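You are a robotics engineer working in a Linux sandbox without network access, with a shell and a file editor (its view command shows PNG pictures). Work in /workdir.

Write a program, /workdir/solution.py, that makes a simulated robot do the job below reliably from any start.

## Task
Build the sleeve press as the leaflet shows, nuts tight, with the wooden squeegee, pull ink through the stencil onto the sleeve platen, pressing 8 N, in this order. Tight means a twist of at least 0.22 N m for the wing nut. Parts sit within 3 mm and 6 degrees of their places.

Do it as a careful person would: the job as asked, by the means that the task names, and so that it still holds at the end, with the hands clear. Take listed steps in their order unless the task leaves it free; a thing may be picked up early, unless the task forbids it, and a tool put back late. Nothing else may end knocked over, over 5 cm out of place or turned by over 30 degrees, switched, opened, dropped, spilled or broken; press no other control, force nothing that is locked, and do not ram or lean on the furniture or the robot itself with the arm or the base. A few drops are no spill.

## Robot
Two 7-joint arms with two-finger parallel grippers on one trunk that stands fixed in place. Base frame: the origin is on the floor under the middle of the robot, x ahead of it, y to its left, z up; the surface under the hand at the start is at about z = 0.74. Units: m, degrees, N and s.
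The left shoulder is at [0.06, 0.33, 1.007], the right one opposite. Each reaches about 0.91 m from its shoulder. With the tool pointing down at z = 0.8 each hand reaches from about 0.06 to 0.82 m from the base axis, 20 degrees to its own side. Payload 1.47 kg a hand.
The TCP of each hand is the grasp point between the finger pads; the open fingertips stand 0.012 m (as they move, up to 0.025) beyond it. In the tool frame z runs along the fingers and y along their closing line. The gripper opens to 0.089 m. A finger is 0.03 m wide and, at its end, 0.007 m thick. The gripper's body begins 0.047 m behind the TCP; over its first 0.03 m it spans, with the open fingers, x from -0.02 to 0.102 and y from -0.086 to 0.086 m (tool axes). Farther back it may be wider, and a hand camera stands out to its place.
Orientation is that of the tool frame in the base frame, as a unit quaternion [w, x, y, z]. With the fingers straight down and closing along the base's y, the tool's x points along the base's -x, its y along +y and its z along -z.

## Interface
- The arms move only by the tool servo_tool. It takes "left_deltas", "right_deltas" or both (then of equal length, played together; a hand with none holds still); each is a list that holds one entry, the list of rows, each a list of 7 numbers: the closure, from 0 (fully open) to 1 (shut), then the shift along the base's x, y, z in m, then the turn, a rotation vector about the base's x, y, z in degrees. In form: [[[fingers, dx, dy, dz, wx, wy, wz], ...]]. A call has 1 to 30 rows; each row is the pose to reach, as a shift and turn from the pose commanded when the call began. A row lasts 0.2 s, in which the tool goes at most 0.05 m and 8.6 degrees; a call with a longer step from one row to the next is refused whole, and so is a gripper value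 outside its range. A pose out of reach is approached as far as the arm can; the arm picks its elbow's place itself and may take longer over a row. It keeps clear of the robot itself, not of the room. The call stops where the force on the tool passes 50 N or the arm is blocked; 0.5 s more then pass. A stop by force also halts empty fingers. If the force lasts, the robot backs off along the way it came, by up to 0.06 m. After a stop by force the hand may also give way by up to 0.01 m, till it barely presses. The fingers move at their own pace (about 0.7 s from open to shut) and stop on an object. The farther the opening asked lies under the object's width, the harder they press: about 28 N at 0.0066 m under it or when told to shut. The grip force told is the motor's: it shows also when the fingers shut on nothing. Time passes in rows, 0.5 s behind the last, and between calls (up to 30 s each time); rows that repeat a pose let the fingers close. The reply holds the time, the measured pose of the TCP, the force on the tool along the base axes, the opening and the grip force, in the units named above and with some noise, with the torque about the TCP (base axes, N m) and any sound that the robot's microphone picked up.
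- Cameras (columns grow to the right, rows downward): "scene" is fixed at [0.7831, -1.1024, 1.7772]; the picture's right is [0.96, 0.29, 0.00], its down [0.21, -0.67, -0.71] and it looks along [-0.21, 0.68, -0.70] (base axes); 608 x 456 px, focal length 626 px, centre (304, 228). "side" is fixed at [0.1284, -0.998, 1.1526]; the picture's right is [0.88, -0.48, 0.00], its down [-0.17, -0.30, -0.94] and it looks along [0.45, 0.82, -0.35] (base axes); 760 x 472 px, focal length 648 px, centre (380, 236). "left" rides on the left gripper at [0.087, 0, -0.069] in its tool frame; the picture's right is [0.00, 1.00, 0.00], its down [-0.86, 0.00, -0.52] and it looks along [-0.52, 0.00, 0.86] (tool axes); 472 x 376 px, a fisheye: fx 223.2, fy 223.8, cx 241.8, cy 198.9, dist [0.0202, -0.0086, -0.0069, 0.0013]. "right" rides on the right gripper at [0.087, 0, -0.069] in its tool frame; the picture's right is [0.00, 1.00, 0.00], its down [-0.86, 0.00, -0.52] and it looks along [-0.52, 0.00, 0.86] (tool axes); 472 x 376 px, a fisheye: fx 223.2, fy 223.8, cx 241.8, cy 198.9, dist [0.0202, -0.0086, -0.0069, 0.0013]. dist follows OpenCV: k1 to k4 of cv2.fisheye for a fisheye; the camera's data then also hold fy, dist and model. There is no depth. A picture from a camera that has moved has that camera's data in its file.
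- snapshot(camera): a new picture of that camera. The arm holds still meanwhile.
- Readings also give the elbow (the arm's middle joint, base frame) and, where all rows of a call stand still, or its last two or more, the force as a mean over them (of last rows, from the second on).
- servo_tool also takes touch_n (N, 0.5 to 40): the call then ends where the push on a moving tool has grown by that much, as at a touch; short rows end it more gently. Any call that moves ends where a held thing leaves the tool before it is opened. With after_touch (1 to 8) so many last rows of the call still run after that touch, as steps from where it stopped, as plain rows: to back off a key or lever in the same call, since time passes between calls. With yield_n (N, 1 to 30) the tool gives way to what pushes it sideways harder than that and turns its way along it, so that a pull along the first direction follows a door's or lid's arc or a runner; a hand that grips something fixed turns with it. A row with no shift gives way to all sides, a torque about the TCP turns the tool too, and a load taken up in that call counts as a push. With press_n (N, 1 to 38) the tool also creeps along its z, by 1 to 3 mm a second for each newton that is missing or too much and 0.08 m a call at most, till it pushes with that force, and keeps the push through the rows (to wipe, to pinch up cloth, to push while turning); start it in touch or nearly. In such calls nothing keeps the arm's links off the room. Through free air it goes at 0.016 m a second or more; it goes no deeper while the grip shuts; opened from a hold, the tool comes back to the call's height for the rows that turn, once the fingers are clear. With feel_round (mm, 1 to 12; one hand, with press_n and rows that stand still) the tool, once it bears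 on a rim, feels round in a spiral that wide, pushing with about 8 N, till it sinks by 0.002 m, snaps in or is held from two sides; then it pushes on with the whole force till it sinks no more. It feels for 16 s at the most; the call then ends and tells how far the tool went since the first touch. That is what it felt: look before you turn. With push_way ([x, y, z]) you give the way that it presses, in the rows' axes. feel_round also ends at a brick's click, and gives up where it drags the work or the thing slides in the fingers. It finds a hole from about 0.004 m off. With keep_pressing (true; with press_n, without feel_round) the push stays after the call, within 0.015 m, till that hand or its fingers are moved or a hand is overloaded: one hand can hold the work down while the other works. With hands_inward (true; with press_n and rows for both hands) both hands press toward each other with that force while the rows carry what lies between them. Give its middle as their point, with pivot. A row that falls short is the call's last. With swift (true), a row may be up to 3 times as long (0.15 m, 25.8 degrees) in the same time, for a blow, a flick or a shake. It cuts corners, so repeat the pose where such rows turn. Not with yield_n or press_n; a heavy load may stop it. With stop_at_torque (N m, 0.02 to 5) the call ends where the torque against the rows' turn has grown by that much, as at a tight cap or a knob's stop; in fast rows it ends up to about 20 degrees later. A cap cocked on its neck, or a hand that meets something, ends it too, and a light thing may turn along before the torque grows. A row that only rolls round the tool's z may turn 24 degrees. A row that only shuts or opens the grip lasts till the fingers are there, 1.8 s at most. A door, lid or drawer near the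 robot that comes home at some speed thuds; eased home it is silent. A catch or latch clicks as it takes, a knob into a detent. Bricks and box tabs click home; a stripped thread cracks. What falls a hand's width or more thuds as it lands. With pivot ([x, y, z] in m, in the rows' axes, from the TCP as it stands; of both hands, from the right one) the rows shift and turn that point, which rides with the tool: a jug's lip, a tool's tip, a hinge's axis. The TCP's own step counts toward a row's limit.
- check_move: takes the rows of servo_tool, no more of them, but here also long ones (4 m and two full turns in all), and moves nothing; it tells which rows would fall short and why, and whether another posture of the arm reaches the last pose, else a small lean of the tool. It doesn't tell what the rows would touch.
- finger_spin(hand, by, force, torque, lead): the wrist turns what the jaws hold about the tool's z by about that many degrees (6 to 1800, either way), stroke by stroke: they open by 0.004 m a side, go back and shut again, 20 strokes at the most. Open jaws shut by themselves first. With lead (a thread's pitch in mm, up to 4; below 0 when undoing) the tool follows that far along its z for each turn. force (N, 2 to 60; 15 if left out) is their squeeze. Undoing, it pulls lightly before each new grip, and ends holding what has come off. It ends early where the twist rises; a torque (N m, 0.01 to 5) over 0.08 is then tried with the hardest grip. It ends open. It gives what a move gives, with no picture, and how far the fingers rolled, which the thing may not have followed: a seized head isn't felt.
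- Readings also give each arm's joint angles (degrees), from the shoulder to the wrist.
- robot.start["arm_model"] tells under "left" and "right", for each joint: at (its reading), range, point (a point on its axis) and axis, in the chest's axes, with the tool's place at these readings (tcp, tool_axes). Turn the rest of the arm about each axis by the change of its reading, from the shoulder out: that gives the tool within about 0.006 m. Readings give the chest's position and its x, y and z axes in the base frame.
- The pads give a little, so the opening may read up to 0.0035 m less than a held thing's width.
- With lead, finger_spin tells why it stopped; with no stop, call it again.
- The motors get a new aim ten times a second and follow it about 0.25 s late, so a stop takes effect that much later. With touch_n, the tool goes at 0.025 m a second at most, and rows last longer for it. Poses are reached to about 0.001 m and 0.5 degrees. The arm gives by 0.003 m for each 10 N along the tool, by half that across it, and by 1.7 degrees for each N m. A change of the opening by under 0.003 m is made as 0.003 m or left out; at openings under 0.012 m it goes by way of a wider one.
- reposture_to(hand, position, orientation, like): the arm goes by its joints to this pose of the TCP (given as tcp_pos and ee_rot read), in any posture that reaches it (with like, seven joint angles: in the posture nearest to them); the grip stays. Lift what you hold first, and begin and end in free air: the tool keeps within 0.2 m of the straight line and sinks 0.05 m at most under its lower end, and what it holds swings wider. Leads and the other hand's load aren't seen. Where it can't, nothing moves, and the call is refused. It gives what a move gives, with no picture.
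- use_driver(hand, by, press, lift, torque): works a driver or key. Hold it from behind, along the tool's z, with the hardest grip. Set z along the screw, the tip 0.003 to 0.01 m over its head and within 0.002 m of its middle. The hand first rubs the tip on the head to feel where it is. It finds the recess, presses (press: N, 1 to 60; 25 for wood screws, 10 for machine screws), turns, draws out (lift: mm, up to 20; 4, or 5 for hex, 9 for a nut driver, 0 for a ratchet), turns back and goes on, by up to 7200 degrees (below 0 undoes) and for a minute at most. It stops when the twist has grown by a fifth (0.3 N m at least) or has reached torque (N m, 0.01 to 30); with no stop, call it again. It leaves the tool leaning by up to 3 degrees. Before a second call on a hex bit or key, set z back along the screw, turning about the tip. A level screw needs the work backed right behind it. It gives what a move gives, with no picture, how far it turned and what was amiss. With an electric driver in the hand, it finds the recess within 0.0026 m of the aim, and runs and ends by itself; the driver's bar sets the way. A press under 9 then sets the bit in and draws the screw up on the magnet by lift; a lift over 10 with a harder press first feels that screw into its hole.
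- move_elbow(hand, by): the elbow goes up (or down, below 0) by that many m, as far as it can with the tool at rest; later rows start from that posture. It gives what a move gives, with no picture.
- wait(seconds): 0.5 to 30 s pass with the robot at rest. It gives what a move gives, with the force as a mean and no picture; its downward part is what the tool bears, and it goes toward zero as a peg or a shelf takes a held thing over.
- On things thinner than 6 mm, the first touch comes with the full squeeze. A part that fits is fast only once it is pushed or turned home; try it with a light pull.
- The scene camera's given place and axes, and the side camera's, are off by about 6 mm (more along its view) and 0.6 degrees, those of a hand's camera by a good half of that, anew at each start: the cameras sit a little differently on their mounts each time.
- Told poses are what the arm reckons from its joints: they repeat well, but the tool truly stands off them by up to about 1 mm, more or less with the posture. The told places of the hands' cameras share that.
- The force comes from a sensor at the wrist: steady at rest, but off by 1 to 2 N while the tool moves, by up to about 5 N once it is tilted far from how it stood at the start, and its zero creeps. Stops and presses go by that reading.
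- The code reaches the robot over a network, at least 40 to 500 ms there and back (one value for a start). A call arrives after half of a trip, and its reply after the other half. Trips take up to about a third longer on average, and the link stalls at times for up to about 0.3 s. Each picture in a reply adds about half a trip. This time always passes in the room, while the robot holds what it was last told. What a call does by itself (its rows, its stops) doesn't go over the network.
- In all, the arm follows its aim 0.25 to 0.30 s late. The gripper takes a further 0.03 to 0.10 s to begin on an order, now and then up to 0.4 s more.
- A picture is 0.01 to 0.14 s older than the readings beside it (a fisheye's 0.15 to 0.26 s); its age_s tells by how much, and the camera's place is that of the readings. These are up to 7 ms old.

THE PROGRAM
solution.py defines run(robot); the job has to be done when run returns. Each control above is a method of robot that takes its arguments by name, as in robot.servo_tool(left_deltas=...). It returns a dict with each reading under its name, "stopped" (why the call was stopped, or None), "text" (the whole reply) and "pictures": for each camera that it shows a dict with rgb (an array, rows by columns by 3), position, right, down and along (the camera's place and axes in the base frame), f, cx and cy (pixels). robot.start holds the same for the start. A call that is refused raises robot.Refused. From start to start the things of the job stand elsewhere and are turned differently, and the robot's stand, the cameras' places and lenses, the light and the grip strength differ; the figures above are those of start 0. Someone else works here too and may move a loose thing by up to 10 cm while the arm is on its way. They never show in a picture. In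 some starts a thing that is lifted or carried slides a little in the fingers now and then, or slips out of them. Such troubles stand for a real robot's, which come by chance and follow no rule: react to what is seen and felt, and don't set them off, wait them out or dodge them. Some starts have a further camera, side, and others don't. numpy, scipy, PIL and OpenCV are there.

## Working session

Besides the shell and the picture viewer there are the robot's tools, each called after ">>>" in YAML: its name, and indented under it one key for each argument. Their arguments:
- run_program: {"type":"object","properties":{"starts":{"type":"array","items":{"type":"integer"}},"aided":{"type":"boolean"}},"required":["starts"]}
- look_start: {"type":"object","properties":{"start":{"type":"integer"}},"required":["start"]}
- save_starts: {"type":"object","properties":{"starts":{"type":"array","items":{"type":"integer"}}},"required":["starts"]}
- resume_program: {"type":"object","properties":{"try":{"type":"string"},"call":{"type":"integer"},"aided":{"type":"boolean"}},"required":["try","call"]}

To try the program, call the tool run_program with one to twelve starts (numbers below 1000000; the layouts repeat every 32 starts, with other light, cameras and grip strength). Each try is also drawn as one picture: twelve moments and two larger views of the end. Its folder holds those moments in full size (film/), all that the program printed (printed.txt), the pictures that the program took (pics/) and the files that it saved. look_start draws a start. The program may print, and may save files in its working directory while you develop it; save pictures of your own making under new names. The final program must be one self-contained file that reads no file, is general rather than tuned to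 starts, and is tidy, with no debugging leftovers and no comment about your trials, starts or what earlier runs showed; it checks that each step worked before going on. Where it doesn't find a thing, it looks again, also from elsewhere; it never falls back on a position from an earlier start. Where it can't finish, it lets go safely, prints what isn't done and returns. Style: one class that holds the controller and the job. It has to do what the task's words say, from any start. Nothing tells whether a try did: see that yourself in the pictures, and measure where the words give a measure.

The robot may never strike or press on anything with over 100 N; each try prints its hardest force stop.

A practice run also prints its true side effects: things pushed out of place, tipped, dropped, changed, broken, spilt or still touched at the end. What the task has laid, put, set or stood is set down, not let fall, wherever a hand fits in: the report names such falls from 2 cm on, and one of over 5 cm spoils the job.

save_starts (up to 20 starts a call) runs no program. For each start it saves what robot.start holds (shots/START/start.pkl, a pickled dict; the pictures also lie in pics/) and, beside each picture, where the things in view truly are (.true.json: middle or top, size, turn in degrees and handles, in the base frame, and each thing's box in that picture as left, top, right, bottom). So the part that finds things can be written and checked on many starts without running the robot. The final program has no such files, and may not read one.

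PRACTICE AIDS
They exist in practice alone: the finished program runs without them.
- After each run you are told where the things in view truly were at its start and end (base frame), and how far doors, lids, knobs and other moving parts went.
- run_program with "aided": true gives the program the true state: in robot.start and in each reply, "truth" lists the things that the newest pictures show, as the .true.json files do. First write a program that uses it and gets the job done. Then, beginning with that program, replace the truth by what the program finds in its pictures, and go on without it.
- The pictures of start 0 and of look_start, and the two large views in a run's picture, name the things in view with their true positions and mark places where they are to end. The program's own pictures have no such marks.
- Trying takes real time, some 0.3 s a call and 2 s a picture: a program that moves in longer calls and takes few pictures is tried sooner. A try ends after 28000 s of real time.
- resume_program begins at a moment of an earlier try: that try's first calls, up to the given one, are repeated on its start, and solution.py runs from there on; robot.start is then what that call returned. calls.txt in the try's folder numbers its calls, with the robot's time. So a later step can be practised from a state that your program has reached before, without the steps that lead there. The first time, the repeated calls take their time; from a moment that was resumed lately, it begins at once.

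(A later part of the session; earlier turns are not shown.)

>>> run_program:
  starts: [488,489,490,491,492,493,494,495,496,498,511,512]

```text
start 488: the program ran to its end; ended at 1395 s after 835 calls; force stops 0; side effects: none; picture: runs/037_start488/film.png
truly, at the start (base frame, m): rail spacer middle [0.499, -0.426, 0.761], turned -132.0 degrees; rail washer middle [0.631, -0.355, 0.762], turned -90.0 degrees; rail spacer middle [0.518, -0.334, 0.761], turned -163.0 degrees; rail washer middle [0.631, -0.411, 0.762], turned -90.0 degrees; register rail middle [0.758, -0.269, 0.761], turned 3.0 degrees; platen riser middle [0.423, -0.359, 0.761], turned 173.0 degrees; sleeve platen middle [0.498, -0.203, 0.758], turned 88.0 degrees; sleeve screen middle [0.615, 0.365, 0.769], turned -90.0 degrees; wing nut middle [0.57, -0.313, 0.76], turned -50.0 degrees; screen pad middle [0.408, 0.288, 0.767], turned -170.0 degrees; wing nut middle [0.616, -0.169, 0.76], turned 154.0 degrees; screen pad middle [0.477, 0.395, 0.767], turned -116.0 degrees; register fork middle [0.432, 0.208, 0.76], turned -90.0 degrees; wooden squeegee middle [0.611, 0.22, 0.789], turned -90.0 degrees; press base middle [0.571, 0.01, 0.783], turned -90.0 degrees; press board middle [0.571, 0.01, 0.755], turned -90.0 degrees
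truly, at the end (base frame, m): rail spacer middle [0.676, 0.116, 0.779], turned -99.0 degrees; rail washer middle [0.676, -0.094, 0.801], turned -88.0 degrees; rail spacer middle [0.676, -0.094, 0.779], turned -169.0 degrees; rail washer middle [0.675, 0.117, 0.802], turned 9.0 degrees; register rail middle [0.676, 0.01, 0.798], turned 90.0 degrees; platen riser middle [0.567, 0.011, 0.779], turned -90.0 degrees; sleeve platen middle [0.566, 0.011, 0.793], turned 91.0 degrees; sleeve screen middle [0.575, 0.011, 0.809], turned -90.0 degrees; wing nut middle [0.675, 0.116, 0.813], turned 147.0 degrees; screen pad middle [0.462, -0.044, 0.792], turned 100.0 degrees; wing nut middle [0.676, -0.094, 0.813], turned 167.0 degrees; screen pad middle [0.461, 0.066, 0.792], turned 102.0 degrees; register fork middle [0.676, 0.01, 0.812], turned 90.0 degrees; wooden squeegee middle [0.611, 0.22, 0.789], turned -89.0 degrees
wing nut tightened with 0.41 N m
wing nut tightened with 0.48 N m
fitting a riser: the grip missed
stroke pulled with 7.8 N; 100% of the print shows
Done.

start 489: the program ran to its end; ended at 4541 s after 2555 calls; force stops 0; side effects: sp squeegee on the floor; picture: runs/037_start489/film.png
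truly, at the start (base frame, m): rail spacer middle [0.375, -0.327, 0.761], turned 94.0 degrees; rail washer middle [0.581, -0.305, 0.762], turned -90.0 degrees; rail spacer middle [0.406, -0.13, 0.761], turned -76.0 degrees; rail washer middle [0.581, -0.361, 0.762], turned -90.0 degrees; register rail middle [0.646, -0.245, 0.762], turned -90.0 degrees; platen riser middle [0.489, -0.247, 0.761], turned -110.0 degrees; sleeve platen middle [0.521, -0.148, 0.758], turned -90.0 degrees; sleeve screen middle [0.565, 0.415, 0.769], turned -90.0 degrees; wing nut middle [0.419, -0.342, 0.76], turned 111.0 degrees; screen pad middle [0.359, 0.041, 0.767], turned -166.0 degrees; wing nut middle [0.387, -0.266, 0.76], turned 29.0 degrees; screen pad middle [0.504, 0.242, 0.767], turned 147.0 degrees; register fork middle [0.4, 0.393, 0.76], turned -143.0 degrees; wooden squeegee middle [0.363, 0.289, 0.789], turned -140.0 degrees; press base middle [0.521, 0.06, 0.783], turned -90.0 degrees; press board middle [0.521, 0.06, 0.755], turned -90.0 degrees
truly, at the end (base frame, m): rail spacer middle [0.625, 0.163, 0.779], turned 142.0 degrees; rail washer middle [0.626, -0.046, 0.802], turned -89.0 degrees; rail spacer middle [0.625, -0.047, 0.779], turned -55.0 degrees; rail washer middle [0.625, 0.164, 0.801], turned -57.0 degrees; register rail middle [0.625, 0.059, 0.798], turned 90.0 degrees; platen riser middle [0.517, 0.058, 0.779], turned -90.0 degrees; sleeve platen middle [0.515, 0.058, 0.793], turned -90.0 degrees; sleeve screen middle [0.524, 0.059, 0.809], turned -90.0 degrees; wing nut middle [0.625, 0.164, 0.813], turned -167.0 degrees; screen pad middle [0.411, 0.004, 0.792], turned -167.0 degrees; wing nut middle [0.625, -0.046, 0.813], turned -9.0 degrees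; screen pad middle [0.411, 0.114, 0.792], turned 60.0 degrees; register fork middle [0.625, 0.059, 0.812], turned 89.0 degrees; wooden squeegee middle [0.076, 0.326, 0.011], turned 146.0 degrees; red t-shirt middle [0.56, -0.637, 0.766], its own corners (two of the hem, then the upper outer ends) [[0.553, -0.655, 0.741], [0.611, -0.621, 0.741], [0.647, -0.599, 0.745], [0.487, -0.703, 0.741]], the middle of its top edge [0.675, -0.636, 0.741], 24% lying open
fitting a rail: stopped in row 5 (right hand): the held thing left the tool; the commanded pose is now the measured one
fitting a nut: stopped in row 6 (right hand): the held thing left the tool; the commanded pose is now the measured one
fitting a nut: it does not go down
wing nut tightened with 0.43 N m
fitting a nut: stopped in row 1 (right hand): the held thing left the tool; the commanded pose is now the measured one
wing nut tightened with 0.48 N m
fitting a riser: it does not go down
stroke pulled with 7.9 N; 100% of the print shows
putting the squeegee back: something is in the way
putting the squeegee back: it is not where it was
putting the squeegee back: it is not to be seen
putting the squeegee back: it is not to be seen
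putting the squeegee back: it is not to be seen
putting the squeegee back: it is not to be seen
putting the squeegee back: it is not to be seen
putting the squeegee back: it is not to be seen
putting the squeegee back: it is not to be seen
putting the squeegee back: it is not to be seen
putting the squeegee back: it is not to be seen
putting the squeegee back: it is not to be seen
putting the squeegee back: it is not to be seen
putting the squeegee back: it is not to be seen
putting the squeegee back: it is not to be seen
putting the squeegee back: it is not to be seen
Not done: putting the squeegee back.

start 490: the program ran to its end; ended at 1456 s after 908 calls; force stops 0; side effects: none; picture: runs/037_start490/film.png
truly, at the start (base frame, m): rail spacer middle [0.481, -0.234, 0.761], turned 65.0 degrees; rail washer middle [0.681, -0.405, 0.762], turned -90.0 degrees; rail spacer middle [0.436, -0.033, 0.749], turned 86.0 degrees; rail washer middle [0.681, -0.461, 0.762], turned -90.0 degrees; register rail middle [0.746, -0.345, 0.762], turned -90.0 degrees; platen riser middle [0.468, -0.343, 0.761], turned -26.0 degrees; sleeve platen middle [0.621, -0.248, 0.758], turned -90.0 degrees; sleeve screen middle [0.665, 0.315, 0.769], turned -90.0 degrees; wing nut middle [0.464, -0.443, 0.76], turned -35.0 degrees; screen pad middle [0.604, 0.142, 0.767], turned 0.0 degrees; wing nut middle [0.625, -0.359, 0.76], turned -72.0 degrees; screen pad middle [0.507, 0.201, 0.767], turned -89.0 degrees; register fork middle [0.457, 0.38, 0.758], turned 174.0 degrees; wooden squeegee middle [0.661, 0.17, 0.789], turned -90.0 degrees; press base middle [0.621, -0.04, 0.783], turned -90.0 degrees; press board middle [0.621, -0.04, 0.755],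 turned -90.0 degrees
truly, at the end (base frame, m): rail spacer middle [0.726, -0.146, 0.779], turned 52.0 degrees; rail washer middle [0.726, -0.146, 0.802], turned -91.0 degrees; rail spacer middle [0.726, 0.064, 0.779], turned 68.0 degrees; rail washer middle [0.726, 0.064, 0.801], turned -127.0 degrees; register rail middle [0.726, -0.041, 0.798], turned 90.0 degrees; platen riser middle [0.617, -0.04, 0.779], turned -89.0 degrees; sleeve platen middle [0.616, -0.041, 0.793], turned -90.0 degrees; sleeve screen middle [0.625, -0.04, 0.809], turned -90.0 degrees; wing nut middle [0.726, 0.065, 0.813], turned -18.0 degrees; screen pad middle [0.512, -0.095, 0.792], turned 99.0 degrees; wing nut middle [0.726, -0.145, 0.813], turned 115.0 degrees; screen pad middle [0.512, 0.015, 0.792], turned 106.0 degrees; register fork middle [0.726, -0.041, 0.812], turned 90.0 degrees; wooden squeegee middle [0.662, 0.17, 0.789], turned -90.0 degrees
wing nut tightened with 0.45 N m
wing nut tightened with 0.48 N m
stroke pulled with 7.5 N; 100% of the print shows
Done.

start 491: the program ran to its end; ended at 1612 s after 863 calls; force stops 0; side effects: none; picture: runs/037_start491/film.png
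truly, at the start (base frame, m): rail spacer middle [0.67, -0.306, 0.749], turned 86.0 degrees; rail washer middle [0.531, -0.305, 0.762], turned -90.0 degrees; rail spacer middle [0.314, -0.004, 0.761], turned 89.0 degrees; rail washer middle [0.531, -0.361, 0.762], turned -90.0 degrees; register rail middle [0.596, -0.245, 0.762], turned -90.0 degrees; platen riser middle [0.502, -0.26, 0.761], turned 88.0 degrees; sleeve platen middle [0.471, -0.148, 0.758], turned -90.0 degrees; sleeve screen middle [0.515, 0.415, 0.769], turned -90.0 degrees; wing nut middle [0.417, -0.333, 0.76], turned 85.0 degrees; screen pad middle [0.306, 0.393, 0.767], turned -107.0 degrees; wing nut middle [0.379, -0.299, 0.76], turned 105.0 degrees; screen pad middle [0.428, 0.3, 0.767], turned 145.0 degrees; register fork middle [0.441, 0.233, 0.76], turned 18.0 degrees; wooden squeegee middle [0.31, 0.249, 0.789], turned -53.0 degrees; press base middle [0.471, 0.06, 0.783], turned -90.0 degrees; press board middle [0.471, 0.06, 0.755], turned -90.0 degrees
truly, at the end (base frame, m): rail spacer middle [0.577, 0.164, 0.779], turned 114.0 degrees; rail washer middle [0.576, -0.046, 0.802], turned -88.0 degrees; rail spacer middle [0.575, -0.046, 0.779], turned 87.0 degrees; rail washer middle [0.576, 0.163, 0.801], turned -64.0 degrees; register rail middle [0.576, 0.058, 0.798], turned -90.0 degrees; platen riser middle [0.467, 0.058, 0.779], turned 90.0 degrees; sleeve platen middle [0.466, 0.059, 0.793], turned -90.0 degrees; sleeve screen middle [0.475, 0.058, 0.809], turned -90.0 degrees; wing nut middle [0.576, 0.164, 0.813], turned 4.0 degrees; screen pad middle [0.362, 0.114, 0.792], turned 78.0 degrees; wing nut middle [0.575, -0.046, 0.813], turned 59.0 degrees; screen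 pad middle [0.361, 0.004, 0.792], turned 67.0 degrees; register fork middle [0.576, 0.058, 0.812], turned -90.0 degrees; wooden squeegee middle [0.31, 0.248, 0.789], turned -52.0 degrees; red t-shirt middle [0.51, -0.637, 0.766], its own corners (two of the hem, then the upper outer ends) [[0.503, -0.655, 0.741], [0.561, -0.621, 0.741], [0.597, -0.599, 0.745], [0.437, -0.703, 0.741]], the middle of its top edge [0.625, -0.636, 0.741], 24% lying open
wing nut tightened with 0.58 N m
wing nut tightened with 0.62 N m
stroke pulled with 7.4 N; 100% of the print shows
Done.

start 492: the program ran to its end; ended at 2061 s after 1221 calls; force stops 0; side effects: none; picture: runs/037_start492/film.png
truly, at the start (base frame, m): rail spacer middle [0.466, -0.464, 0.761], turned 90.0 degrees; rail washer middle [0.581, -0.405, 0.762], turned -90.0 degrees; rail spacer middle [0.431, -0.4, 0.761], turned 157.0 degrees; rail washer middle [0.581, -0.461, 0.762], turned -90.0 degrees; register rail middle [0.646, -0.345, 0.762], turned -90.0 degrees; platen riser middle [0.521, -0.337, 0.761], turned -90.0 degrees; sleeve platen middle [0.521, -0.248, 0.758], turned -90.0 degrees; sleeve screen middle [0.565, 0.315, 0.769], turned -90.0 degrees; wing nut middle [0.498, -0.378, 0.76], turned 10.0 degrees; screen pad middle [0.357, 0.097, 0.767], turned 18.0 degrees; wing nut middle [0.371, -0.408, 0.76], turned -157.0 degrees; screen pad middle [0.46, 0.178, 0.767], turned 68.0 degrees; register fork middle [0.377, 0.306, 0.76], turned -96.0 degrees; wooden squeegee middle [0.371, 0.387, 0.789], turned -16.0 degrees; press base middle [0.521, -0.04, 0.783], turned -90.0 degrees; press board middle [0.521, -0.04, 0.755], turned -90.0 degrees
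truly, at the end (base frame, m): rail spacer middle [0.627, 0.065, 0.779], turned 6.0 degrees; rail washer middle [0.627, -0.146, 0.802], turned -90.0 degrees; rail spacer middle [0.626, -0.145, 0.779], turned 166.0 degrees; rail washer middle [0.627, 0.064, 0.801], turned -67.0 degrees; register rail middle [0.626, -0.04, 0.798], turned -90.0 degrees; platen riser middle [0.518, -0.04, 0.779], turned -90.0 degrees; sleeve platen middle [0.516, -0.041, 0.793], turned -90.0 degrees; sleeve screen middle [0.526, -0.04, 0.809], turned -90.0 degrees; wing nut middle [0.626, 0.065, 0.813], turned 164.0 degrees; screen pad middle [0.412, -0.095, 0.792], turned 166.0 degrees; wing nut middle [0.626, -0.145, 0.813], turned -177.0 degrees; screen pad middle [0.412, 0.015, 0.792], turned -105.0 degrees; register fork middle [0.626, -0.04, 0.812], turned -90.0 degrees; wooden squeegee middle [0.371, 0.386, 0.789], turned -17.0 degrees
fitting a nut: stopped in row 4 (right hand): the held thing left the tool; the commanded pose is now the measured one
fitting a nut: there is no room for the fingers
wing nut tightened with 0.44 N m
fitting a nut: there is no room for the fingers
fitting a nut: there is no room for the fingers
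fitting a nut: there is no room for the fingers
fitting a nut: there is no room for the fingers
fitting a nut: there is no room for the fingers
fitting a nut: there is no room for the fingers
fitting a nut: there is no room for the fingers
fitting a nut: there is no room for the fingers
fitting a nut: there is no room for the fingers
fitting a nut: there is no room for the fingers
fitting a nut: there is no room for the fingers
wing nut tightened with 0.42 N m
fitting a platen: stopped in row 7 (right hand): the held thing left the tool; the commanded pose is now the measured one
fitting a platen: something is in the way of the fingers
fitting a platen: something is in the way of the fingers
fitting a platen: there is no room for the fingers
fitting a platen: there is no room for the fingers
fitting a screen: stopped in row 1 (left hand): the held thing left the tool; the commanded pose is now the measured one
stroke pulled with 7.7 N; 99% of the print shows
putting the squeegee back: it does not go down
Done.

start 493: the program ran to its end; ended at 1426 s after 838 calls; force stops 0; side effects: none; picture: runs/037_start493/film.png
truly, at the start (base frame, m): rail spacer middle [0.41, -0.036, 0.761], turned 5.0 degrees; rail washer middle [0.631, -0.255, 0.762], turned -90.0 degrees; rail spacer middle [0.761, -0.278, 0.749], turned 104.0 degrees; rail washer middle [0.631, -0.311, 0.762], turned -90.0 degrees; register rail middle [0.696, -0.195, 0.762], turned -90.0 degrees; platen riser middle [0.571, -0.187, 0.761], turned -90.0 degrees; sleeve platen middle [0.571, -0.098, 0.758], turned -90.0 degrees; sleeve screen middle [0.615, 0.465, 0.769], turned -90.0 degrees; wing nut middle [0.525, -0.234, 0.76], turned -18.0 degrees; screen pad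 middle [0.56, 0.317, 0.767], turned -146.0 degrees; wing nut middle [0.528, -0.297, 0.76], turned 59.0 degrees; screen pad middle [0.464, 0.32, 0.767], turned -23.0 degrees; register fork middle [0.385, 0.544, 0.751], turned 87.0 degrees; wooden squeegee middle [0.611, 0.32, 0.789], turned -90.0 degrees; press base middle [0.571, 0.11, 0.783], turned -90.0 degrees; press board middle [0.571, 0.11, 0.755], turned -90.0 degrees
truly, at the end (base frame, m): rail spacer middle [0.676, 0.215, 0.779], turned -12.0 degrees; rail washer middle [0.677, 0.005, 0.802], turned -93.0 degrees; rail spacer middle [0.676, 0.005, 0.779], turned 15.0 degrees; rail washer middle [0.676, 0.214, 0.802], turned -59.0 degrees; register rail middle [0.676, 0.11, 0.798], turned -90.0 degrees; sleeve platen middle [0.566, 0.111, 0.793], turned -90.0 degrees; sleeve screen middle [0.576, 0.109, 0.809], turned -90.0 degrees; wing nut middle [0.676, 0.215, 0.813], turned 124.0 degrees; screen pad middle [0.462, 0.055, 0.792], turned -110.0 degrees; wing nut middle [0.676, 0.005, 0.813], turned 46.0 degrees; screen pad middle [0.462, 0.165, 0.792], turned 77.0 degrees; register fork middle [0.676, 0.11, 0.812], turned 90.0 degrees; wooden squeegee middle [0.611, 0.32, 0.789], turned -90.0 degrees; red t-shirt middle [0.61, -0.587, 0.766], its own corners (two of the hem, then the upper outer ends) [[0.603, -0.605, 0.741], [0.661, -0.571, 0.741], [0.697, -0.549, 0.745], [0.537, -0.653, 0.741]], the middle of its top edge [0.725, -0.586, 0.741], 24% lying open
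wing nut tightened with 0.46 N m
wing nut tightened with 0.46 N m
stroke pulled with 7.5 N; 98% of the print shows
Done.

start 494: the program ran to its end; ended at 1551 s after 909 calls; force stops 0; side effects: none; picture: runs/037_start494/film.png
truly, at the start (base frame, m): rail spacer middle [0.587, -0.268, 0.761], turned 126.0 degrees; rail washer middle [0.631, -0.255, 0.762], turned -90.0 degrees; rail spacer middle [0.455, -0.205, 0.761], turned -179.0 degrees; rail washer middle [0.631, -0.311, 0.762], turned -90.0 degrees; register rail middle [0.696, -0.195, 0.762], turned -90.0 degrees; platen riser middle [0.512, -0.208, 0.761], turned -10.0 degrees; sleeve platen middle [0.571, -0.098, 0.758], turned -90.0 degrees; sleeve screen middle [0.615, 0.465, 0.769], turned -90.0 degrees; wing nut middle [0.441, -0.318, 0.76], turned 28.0 degrees; screen pad middle [0.463, 0.477, 0.767], turned 117.0 degrees; wing nut middle [0.397, -0.189, 0.75], turned 3.0 degrees; screen pad middle [0.515, 0.307, 0.767], turned 145.0 degrees; register fork middle [0.461, 0.412, 0.76], turned -127.0 degrees; wooden squeegee middle [0.611, 0.32, 0.789], turned -90.0 degrees; press base middle [0.571, 0.11, 0.783], turned -90.0 degrees; press board middle [0.571, 0.11, 0.755], turned -90.0 degrees
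truly, at the end (base frame, m): rail spacer middle [0.676, 0.214, 0.779], turned 119.0 degrees; rail washer middle [0.676, 0.004, 0.802], turned -92.0 degrees; rail spacer middle [0.676, 0.004, 0.779], turned 174.0 degrees; rail washer middle [0.676, 0.215, 0.801], turned -57.0 degrees; register rail middle [0.675, 0.11, 0.798], turned -90.0 degrees; platen riser middle [0.567, 0.109, 0.779], turned -90.0 degrees; sleeve platen middle [0.566, 0.11, 0.793], turned -90.0 degrees; sleeve screen middle [0.575, 0.11, 0.809], turned -90.0 degrees; wing nut middle [0.675, 0.005, 0.813], turned -5.0 degrees; screen pad middle [0.462, 0.165, 0.792], turned 98.0 degrees; wing nut middle [0.676, 0.215, 0.813], turned 63.0 degrees; screen pad middle [0.461, 0.055, 0.792], turned 100.0 degrees; register fork middle [0.675, 0.11, 0.812], turned 89.0 degrees; wooden squeegee middle [0.612, 0.32, 0.789], turned -89.0 degrees; red t-shirt middle [0.61, -0.587, 0.766], its own corners (two of the hem, then the upper outer ends) [[0.603, -0.605, 0.741], [0.661, -0.571, 0.741], [0.697, -0.549, 0.745], [0.537, -0.653, 0.741]], the middle of its top edge [0.725, -0.586, 0.741], 24% lying open
fitting a spacer: the grip missed
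wing nut tightened with 0.53 N m
wing nut tightened with 0.49 N m
stroke pulled with 8.4 N; 99% of the print shows
Done.

start 495: the program ran to its end; ended at 1505 s after 887 calls; force stops 0; side effects: none; picture: runs/037_start495/film.png
truly, at the start (base frame, m): rail spacer middle [0.361, -0.171, 0.761], turned -114.0 degrees; rail washer middle [0.581, -0.305, 0.762], turned -90.0 degrees; rail spacer middle [0.415, -0.295, 0.761], turned 94.0 degrees; rail washer middle [0.581, -0.361, 0.762], turned -90.0 degrees; register rail middle [0.739, -0.234, 0.759], turned -172.0 degrees; platen riser middle [0.499, -0.355, 0.761], turned -150.0 degrees; sleeve platen middle [0.521, -0.148, 0.758], turned -90.0 degrees; sleeve screen middle [0.565, 0.415, 0.769], turned -90.0 degrees; wing nut middle [0.617, -0.374, 0.76], turned 90.0 degrees; screen pad middle [0.343, 0.182, 0.762], turned -164.0 degrees; wing nut middle [0.653, -0.306, 0.76], turned 121.0 degrees; screen pad middle [0.359, 0.492, 0.767], turned -52.0 degrees; register fork middle [0.392, 0.446, 0.76], turned -171.0 degrees; wooden squeegee middle [0.561, 0.27, 0.789], turned -90.0 degrees; press base middle [0.521, 0.06, 0.783], turned -90.0 degrees; press board middle [0.521, 0.06, 0.755], turned -90.0 degrees
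truly, at the end (base frame, m): rail spacer middle [0.626, -0.043, 0.779], turned -115.0 degrees; rail washer middle [0.627, -0.045, 0.802], turned -91.0 degrees; rail spacer middle [0.626, 0.166, 0.779], turned -166.0 degrees; rail washer middle [0.626, 0.166, 0.801], turned 3.0 degrees; register rail middle [0.625, 0.061, 0.798], turned -90.0 degrees; platen riser middle [0.517, 0.061, 0.779], turned -90.0 degrees; sleeve platen middle [0.516, 0.061, 0.793], turned -89.0 degrees; sleeve screen middle [0.525, 0.061, 0.809], turned -90.0 degrees; wing nut middle [0.625, 0.166, 0.813], turned 75.0 degrees; screen pad middle [0.412, 0.005, 0.792], turned 82.0 degrees; wing nut middle [0.626, -0.044, 0.813], turned -121.0 degrees; screen pad middle [0.412, 0.115, 0.792], turned 97.0 degrees; register fork middle [0.625, 0.061, 0.812], turned -90.0 degrees; wooden squeegee middle [0.562, 0.27, 0.789], turned -90.0 degrees; red t-shirt middle [0.56, -0.637, 0.766], its own corners (two of the hem, then the upper outer ends) [[0.552, -0.655, 0.741], [0.611, -0.621, 0.741], [0.647, -0.599, 0.745], [0.487, -0.703, 0.741]], the middle of its top edge [0.675, -0.637, 0.741], 24% lying open
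fitting a rail: something is in the way of the fingers
wing nut tightened with 0.42 N m
wing nut tightened with 0.41 N m
stroke pulled with 8.9 N; 98% of the print shows
Done.

start 496: the program ran to its end; ended at 1688 s after 852 calls; force stops 0; side effects: none; picture: runs/037_start496/film.png
truly, at the start (base frame, m): rail spacer middle [0.472, -0.088, 0.761], turned -100.0 degrees; rail washer middle [0.581, -0.255, 0.762], turned -90.0 degrees; rail spacer middle [0.579, -0.195, 0.761], turned 58.0 degrees; rail washer middle [0.581, -0.311, 0.762], turned -90.0 degrees; register rail middle [0.646, -0.195, 0.762], turned -90.0 degrees; platen riser middle [0.503, -0.258, 0.761], turned 150.0 degrees; sleeve platen middle [0.347, 0.131, 0.755], turned 0.0 degrees; sleeve screen middle [0.565, 0.465, 0.769], turned -90.0 degrees; wing nut middle [0.361, -0.121, 0.76], turned -24.0 degrees; screen pad middle [0.408, 0.553, 0.767], turned 15.0 degrees; wing nut middle [0.421, -0.315, 0.76], turned -19.0 degrees; screen pad middle [0.356, 0.384, 0.767], turned -53.0 degrees; register fork middle [0.365, 0.453, 0.76], turned 20.0 degrees; wooden squeegee middle [0.484, 0.332, 0.789], turned -20.0 degrees; press base middle [0.521, 0.11, 0.783], turned -90.0 degrees; press board middle [0.521, 0.11, 0.755], turned -90.0 degrees
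truly, at the end (base frame, m): rail spacer middle [0.626, 0.005, 0.779], turned -94.0 degrees; rail washer middle [0.626, 0.004, 0.802], turned -91.0 degrees; rail spacer middle [0.626, 0.214, 0.779], turned 61.0 degrees; register rail middle [0.626, 0.109, 0.798], turned -90.0 degrees; platen riser middle [0.516, 0.11, 0.779], turned 90.0 degrees; sleeve platen middle [0.516, 0.109, 0.793], turned 90.0 degrees; sleeve screen middle [0.525, 0.109, 0.809], turned -90.0 degrees; wing nut middle [0.626, 0.004, 0.813], turned 3.0 degrees; screen pad middle [0.412, 0.165, 0.792], turned 126.0 degrees; wing nut middle [0.626, 0.214, 0.813], turned -153.0 degrees; screen pad middle [0.412, 0.055, 0.792], turned 79.0 degrees; register fork middle [0.626, 0.109, 0.812], turned 89.0 degrees; wooden squeegee middle [0.484, 0.333, 0.789], turned -20.0 degrees; red t-shirt middle [0.56, -0.587, 0.766], its own corners (two of the hem, then the upper outer ends) [[0.552, -0.605, 0.741], [0.611, -0.571, 0.741], [0.647, -0.549, 0.745], [0.487, -0.653, 0.741]], the middle of its top edge [0.675, -0.587, 0.741], 24% lying open
wing nut tightened with 0.48 N m
wing nut tightened with 0.45 N m
stroke pulled with 8.5 N; 96% of the print shows
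Done.

start 498: the program ran to its end; ended at 1533 s after 849 calls; force stops 0; side effects: none; picture: runs/037_start498/film.png
truly, at the start (base frame, m): rail spacer middle [0.284, -0.29, 0.761], turned 168.0 degrees; rail washer middle [0.481, -0.305, 0.762], turned -90.0 degrees; rail spacer middle [0.258, 0.036, 0.761], turned 75.0 degrees; rail washer middle [0.481, -0.361, 0.762], turned -90.0 degrees; register rail middle [0.546, -0.245, 0.762], turned -90.0 degrees; platen riser middle [0.334, -0.397, 0.759], turned -103.0 degrees; sleeve platen middle [0.388, -0.195, 0.758], turned -22.0 degrees; sleeve screen middle [0.465, 0.415, 0.769], turned -90.0 degrees; wing nut middle [0.285, -0.239, 0.76], turned 66.0 degrees; screen pad middle [0.405, 0.308, 0.767], turned -55.0 degrees; wing nut middle [0.366, -0.319, 0.76], turned 99.0 degrees; screen pad middle [0.3, 0.387, 0.767], turned -123.0 degrees; register fork middle [0.23, 0.189, 0.751], turned 75.0 degrees; wooden squeegee middle [0.357, 0.263, 0.789], turned 98.0 degrees; press base middle [0.421, 0.06, 0.783], turned -90.0 degrees; press board middle [0.421, 0.06, 0.755], turned -90.0 degrees
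truly, at the end (base frame, m): rail spacer middle [0.526, 0.164, 0.779], turned 158.0 degrees; rail washer middle [0.526, -0.046, 0.801], turned -90.0 degrees; rail spacer middle [0.525, -0.045, 0.779], turned 77.0 degrees; rail washer middle [0.526, 0.164, 0.802], turned -92.0 degrees; register rail middle [0.526, 0.058, 0.798], turned -90.0 degrees; platen riser middle [0.417, 0.059, 0.779], turned -90.0 degrees; sleeve platen middle [0.417, 0.059, 0.793], turned -90.0 degrees; sleeve screen middle [0.424, 0.058, 0.809], turned -90.0 degrees; wing nut middle [0.525, -0.046, 0.813], turned -19.0 degrees; screen pad middle [0.311, 0.115, 0.792], turned 45.0 degrees; wing nut middle [0.526, 0.164, 0.813], turned 59.0 degrees; screen pad middle [0.311, 0.005, 0.792], turned 103.0 degrees; register fork middle [0.526, 0.058, 0.812], turned 90.0 degrees; wooden squeegee middle [0.355, 0.263, 0.789], turned 99.0 degrees; red t-shirt middle [0.46, -0.637, 0.766], its own corners (two of the hem, then the upper outer ends) [[0.453, -0.655, 0.741], [0.511, -0.621, 0.741], [0.547, -0.599, 0.745], [0.387, -0.703, 0.741]], the middle of its top edge [0.575, -0.636, 0.741], 24% lying open
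wing nut tightened with 0.51 N m
wing nut tightened with 0.56 N m
fitting a pad: there is no room for the fingers
fitting a pad: there is no room for the fingers
stroke pulled with 7.0 N; 100% of the print shows
Done.

start 511: the program ran to its end; ended at 1611 s after 826 calls; force stops 0; side effects: none; picture: runs/037_start511/film.png
truly, at the start (base frame, m): rail spacer middle [0.347, -0.192, 0.761], turned 75.0 degrees; rail washer middle [0.531, -0.305, 0.762], turned -90.0 degrees; rail spacer middle [0.462, -0.288, 0.761], turned 30.0 degrees; rail washer middle [0.531, -0.361, 0.762], turned -90.0 degrees; register rail middle [0.596, -0.245, 0.762], turned -90.0 degrees; platen riser middle [0.438, -0.384, 0.761], turned 101.0 degrees; sleeve platen middle [0.471, -0.148, 0.758], turned -90.0 degrees; sleeve screen middle [0.515, 0.415, 0.769], turned -90.0 degrees; wing nut middle [0.423, -0.232, 0.76], turned 5.0 degrees; screen pad middle [0.291, 0.449, 0.755], turned -176.0 degrees; wing nut middle [0.333, -0.297, 0.76], turned -114.0 degrees; screen pad middle [0.402, 0.229, 0.767], turned 73.0 degrees; register fork middle [0.413, 0.304, 0.76], turned 177.0 degrees; wooden squeegee middle [0.326, 0.395, 0.789], turned -8.0 degrees; press base middle [0.471, 0.06, 0.783], turned -90.0 degrees; press board middle [0.471, 0.06, 0.755], turned -90.0 degrees
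truly, at the end (base frame, m): rail spacer middle [0.576, -0.043, 0.779], turned 71.0 degrees; rail washer middle [0.575, -0.044, 0.801], turned -90.0 degrees; rail spacer middle [0.575, 0.166, 0.779], turned 61.0 degrees; rail washer middle [0.576, 0.166, 0.801], turned -60.0 degrees; register rail middle [0.575, 0.062, 0.798], turned -90.0 degrees; platen riser middle [0.466, 0.061, 0.779], turned 90.0 degrees; sleeve platen middle [0.466, 0.061, 0.793], turned -90.0 degrees; sleeve screen middle [0.475, 0.061, 0.809], turned -90.0 degrees; wing nut middle [0.575, -0.044, 0.813], turned 96.0 degrees; screen pad middle [0.361, 0.116, 0.792], turned 157.0 degrees; wing nut middle [0.575, 0.166, 0.813], turned -166.0 degrees; screen pad middle [0.361, 0.006, 0.792], turned -86.0 degrees; register fork middle [0.575, 0.062, 0.811], turned 90.0 degrees; wooden squeegee middle [0.326, 0.396, 0.789], turned -7.0 degrees; red t-shirt middle [0.51, -0.637, 0.766], its own corners (two of the hem, then the upper outer ends) [[0.503, -0.655, 0.741], [0.561, -0.621, 0.741], [0.597, -0.599, 0.745], [0.437, -0.703, 0.741]], the middle of its top edge [0.625, -0.636, 0.741], 24% lying open
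wing nut tightened with 0.58 N m
wing nut tightened with 0.41 N m
stroke pulled with 7.5 N; 96% of the print shows
Done.

start 512: the program ran to its end; ended at 1406 s after 822 calls; force stops 0; side effects: none; picture: runs/037_start512/film.png
truly, at the start (base frame, m): rail spacer middle [0.388, -0.295, 0.761], turned 10.0 degrees; rail washer middle [0.581, -0.455, 0.762], turned -90.0 degrees; rail spacer middle [0.38, -0.399, 0.761], turned -22.0 degrees; rail washer middle [0.581, -0.511, 0.762], turned -90.0 degrees; register rail middle [0.745, -0.399, 0.759], turned -22.0 degrees; platen riser middle [0.521, -0.387, 0.761], turned -90.0 degrees; sleeve platen middle [0.521, -0.298, 0.758], turned -90.0 degrees; sleeve screen middle [0.565, 0.265, 0.769], turned -90.0 degrees; wing nut middle [0.529, -0.522, 0.76], turned -140.0 degrees; screen pad middle [0.355, -0.048, 0.767], turned 102.0 degrees; wing nut middle [0.387, -0.482, 0.76], turned 144.0 degrees; screen pad middle [0.372, 0.152, 0.767], turned -39.0 degrees; register fork middle [0.381, 0.296, 0.76], turned -54.0 degrees; wooden squeegee middle [0.477, 0.139, 0.789], turned 23.0 degrees; press base middle [0.521, -0.09, 0.783], turned -90.0 degrees; press board middle [0.521, -0.09, 0.755], turned -90.0 degrees
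truly, at the end (base frame, m): rail spacer middle [0.626, -0.196, 0.779], turned 9.0 degrees; rail washer middle [0.625, -0.196, 0.802], turned -92.0 degrees; rail spacer middle [0.626, 0.014, 0.779], turned -23.0 degrees; rail washer middle [0.625, 0.014, 0.801], turned -90.0 degrees; register rail middle [0.626, -0.09, 0.798], turned 90.0 degrees; platen riser middle [0.517, -0.091, 0.779], turned -90.0 degrees; sleeve platen middle [0.516, -0.091, 0.793], turned -90.0 degrees; sleeve screen middle [0.525, -0.091, 0.809], turned -90.0 degrees; wing nut middle [0.625, -0.195, 0.813], turned -175.0 degrees; screen pad middle [0.411, -0.145, 0.792], turned 163.0 degrees; wing nut middle [0.626, 0.015, 0.813], turned 108.0 degrees; screen pad middle [0.412, -0.035, 0.792], turned -138.0 degrees; register fork middle [0.626, -0.09, 0.812], turned 90.0 degrees; wooden squeegee middle [0.478, 0.139, 0.789], turned 23.0 degrees
fitting a nut: the grip missed
wing nut tightened with 0.42 N m
wing nut tightened with 0.44 N m
stroke pulled with 7.1 N; 99% of the print shows
Done.
```

```bash
cd /workdir; ls; ls dev | head -150; cmp solution.py dev/final_037.txt && echo same; ls runs | tail -15; cat runs/037_start489/printed.txt
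```

```text
__pycache__
dev
pics
runs
shots
solution.py
start0
view
X.pkl
bak_p1_geo_035.txt
bak_p2_030.txt
bak_p2_model_033.txt
bak_p2_model_035.txt
bak_p3_028.txt
bak_p3_030.txt
bak_p3_vis_033.txt
bak_p3_vis_035.txt
bak_p4_028.txt
bak_p4_030.txt
bak_p4_031.txt
bak_p4_plan_033.txt
bak_p4_plan_035.txt
bak_p5_027.txt
bak_p5_028.txt
bak_p5_030.txt
bak_p5_031.txt
bak_p5_job_033.txt
bak_p5_job_035.txt
build.sh
cal.pkl
col.py
data.py
dbg.py
e1.py
e10.py
e11.py
e12.py
e13.py
e14.py
e2.py
e3.py
e4.py
e5.py
e6.py
e7.py
e8.py
e9.py
final_037.txt
kin.py
lg.py
lib0.py
lib1.py
lib2.py
mk.py
mock.py
mont.py
old_p5.txt
p1_geo.py
p2_model.py
p3_vis.py
p4_plan.py
p5_job.py
ref.pkl
sub.py
summ.py
summ2.py
t1.py
t10.py
t11.py
t12.py
t13.py
t14.py
t15.py
t16.py
t17.py
t18.py
t19.py
t2.py
t20.py
t21.py
t21s.py
t22.py
t23.py
t24.py
t25.py
t26.py
t27.py
t28.py
t3.py
t30.py
t31.py
t32.py
t33.py
t34.py
t4.py
t40.py
t41.py
t42.py
t43.py
t44.py
t45.py
t46.py
t47.py
t48.py
t49.py
t5.py
t50.py
t51.py
t52.py
t52b.py
t53.py
t54.py
t55.py
t56.py
t57.py
t58.py
t59.py
t6.py
t60.py
t61.py
t62.py
t63.py
t64.py
t65.py
t66.py
t7.py
t8.py
t9.py
tr.sh
tt.py
variant.py
variant_029.txt
variant_drop.txt
variant_light.txt
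variant_nat.txt
vis0.py
same
036_start485
036_start486
036_start497
037_start488
037_start489
037_start490
037_start491
037_start492
037_start493
037_start494
037_start495
037_start496
037_start498
037_start511
037_start512
fitting a rail: stopped in row 5 (right hand): the held thing left the tool; the commanded pose is now the measured one
fitting a nut: stopped in row 6 (right hand): the held thing left the tool; the commanded pose is now the measured one
fitting a nut: it does not go down
wing nut tightened with 0.43 N m
fitting a nut: stopped in row 1 (right hand): the held thing left the tool; the commanded pose is now the measured one
wing nut tightened with 0.48 N m
fitting a riser: it does not go down
stroke pulled with 7.9 N; 100% of the print shows
putting the squeegee back: something is in the way
putting the squeegee back: it is not where it was
putting the squeegee back: it is not to be seen
putting the squeegee back: it is not to be seen
putting the squeegee back: it is not to be seen
putting the squeegee back: it is not to be seen
putting the squeegee back: it is not to be seen
putting the squeegee back: it is not to be seen
putting the squeegee back: it is not to be seen
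putting the squeegee back: it is not to be seen
putting the squeegee back: it is not to be seen
putting the squeegee back: it is not to be seen
putting the squeegee back: it is not to be seen
putting the squeegee back: it is not to be seen
putting the squeegee back: it is not to be seen
putting the squeegee back: it is not to be seen
Not done: putting the squeegee back.
```

```bash
cd /workdir; ls runs/037_start489 runs/037_start489/film; tail -60 runs/037_start489/calls.txt | cut -c1-220
```

```text
runs/037_start489:
calls.txt
film
film.png
pics
printed.txt
solution.py

runs/037_start489/film:
00_0s.png
01_81s.png
02_216s.png
03_419s.png
04_797s.png
05_1091s.png
06_1653s.png
07_2273s.png
08_2957s.png
09_3457s.png
10_4041s.png
11_4541s.png
2496 4447.5 s snapshot
2497 4449.3 s servo_tool
2498 4449.4 s snapshot
2499 4451.2 s servo_tool
2500 4451.3 s snapshot
2501 4456.6 s servo_tool
2502 4459.7 s servo_tool
2503 4459.8 s snapshot
2504 4461.6 s servo_tool
2505 4461.7 s snapshot
2506 4463.5 s servo_tool
2507 4463.6 s snapshot
2508 4468.2 s servo_tool
2509 4471.7 s servo_tool
2510 4471.8 s snapshot
2511 4473.6 s servo_tool
2512 4473.7 s snapshot
2513 4475.5 s servo_tool
2514 4475.6 s snapshot
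2515 4483.4 s servo_tool
2516 4485.9 s servo_tool
2517 4486.0 s snapshot
2518 4487.8 s servo_tool
2519 4487.9 s snapshot
2520 4489.7 s servo_tool
2521 4489.8 s snapshot
2522 4492.2 s servo_tool
2523 4494.4 s servo_tool
2524 4494.6 s snapshot
2525 4496.4 s servo_tool
2526 4496.5 s snapshot
2527 4498.3 s servo_tool
2528 4498.4 s snapshot
2529 4502.4 s servo_tool
2530 4505.5 s servo_tool
2531 4505.6 s snapshot
2532 4507.4 s servo_tool
2533 4507.5 s snapshot
2534 4509.3 s servo_tool
2535 4509.4 s snapshot
2536 4514.3 s servo_tool
2537 4516.8 s servo_tool
2538 4516.9 s snapshot
2539 4518.7 s servo_tool
2540 4518.8 s snapshot
2541 4520.6 s servo_tool
2542 4520.7 s snapshot
2543 4526.1 s servo_tool
2544 4526.2 s snapshot
2545 4527.9 s servo_tool
2546 4528.1 s snapshot
2547 4529.8 s servo_tool
2548 4530.0 s snapshot
2549 4533.0 s servo_tool
2550 4533.1 s snapshot
2551 4534.9 s servo_tool
2552 4535.0 s snapshot
2553 4536.8 s servo_tool
2554 4536.9 s snapshot
2555 4541.4 s servo_tool
```

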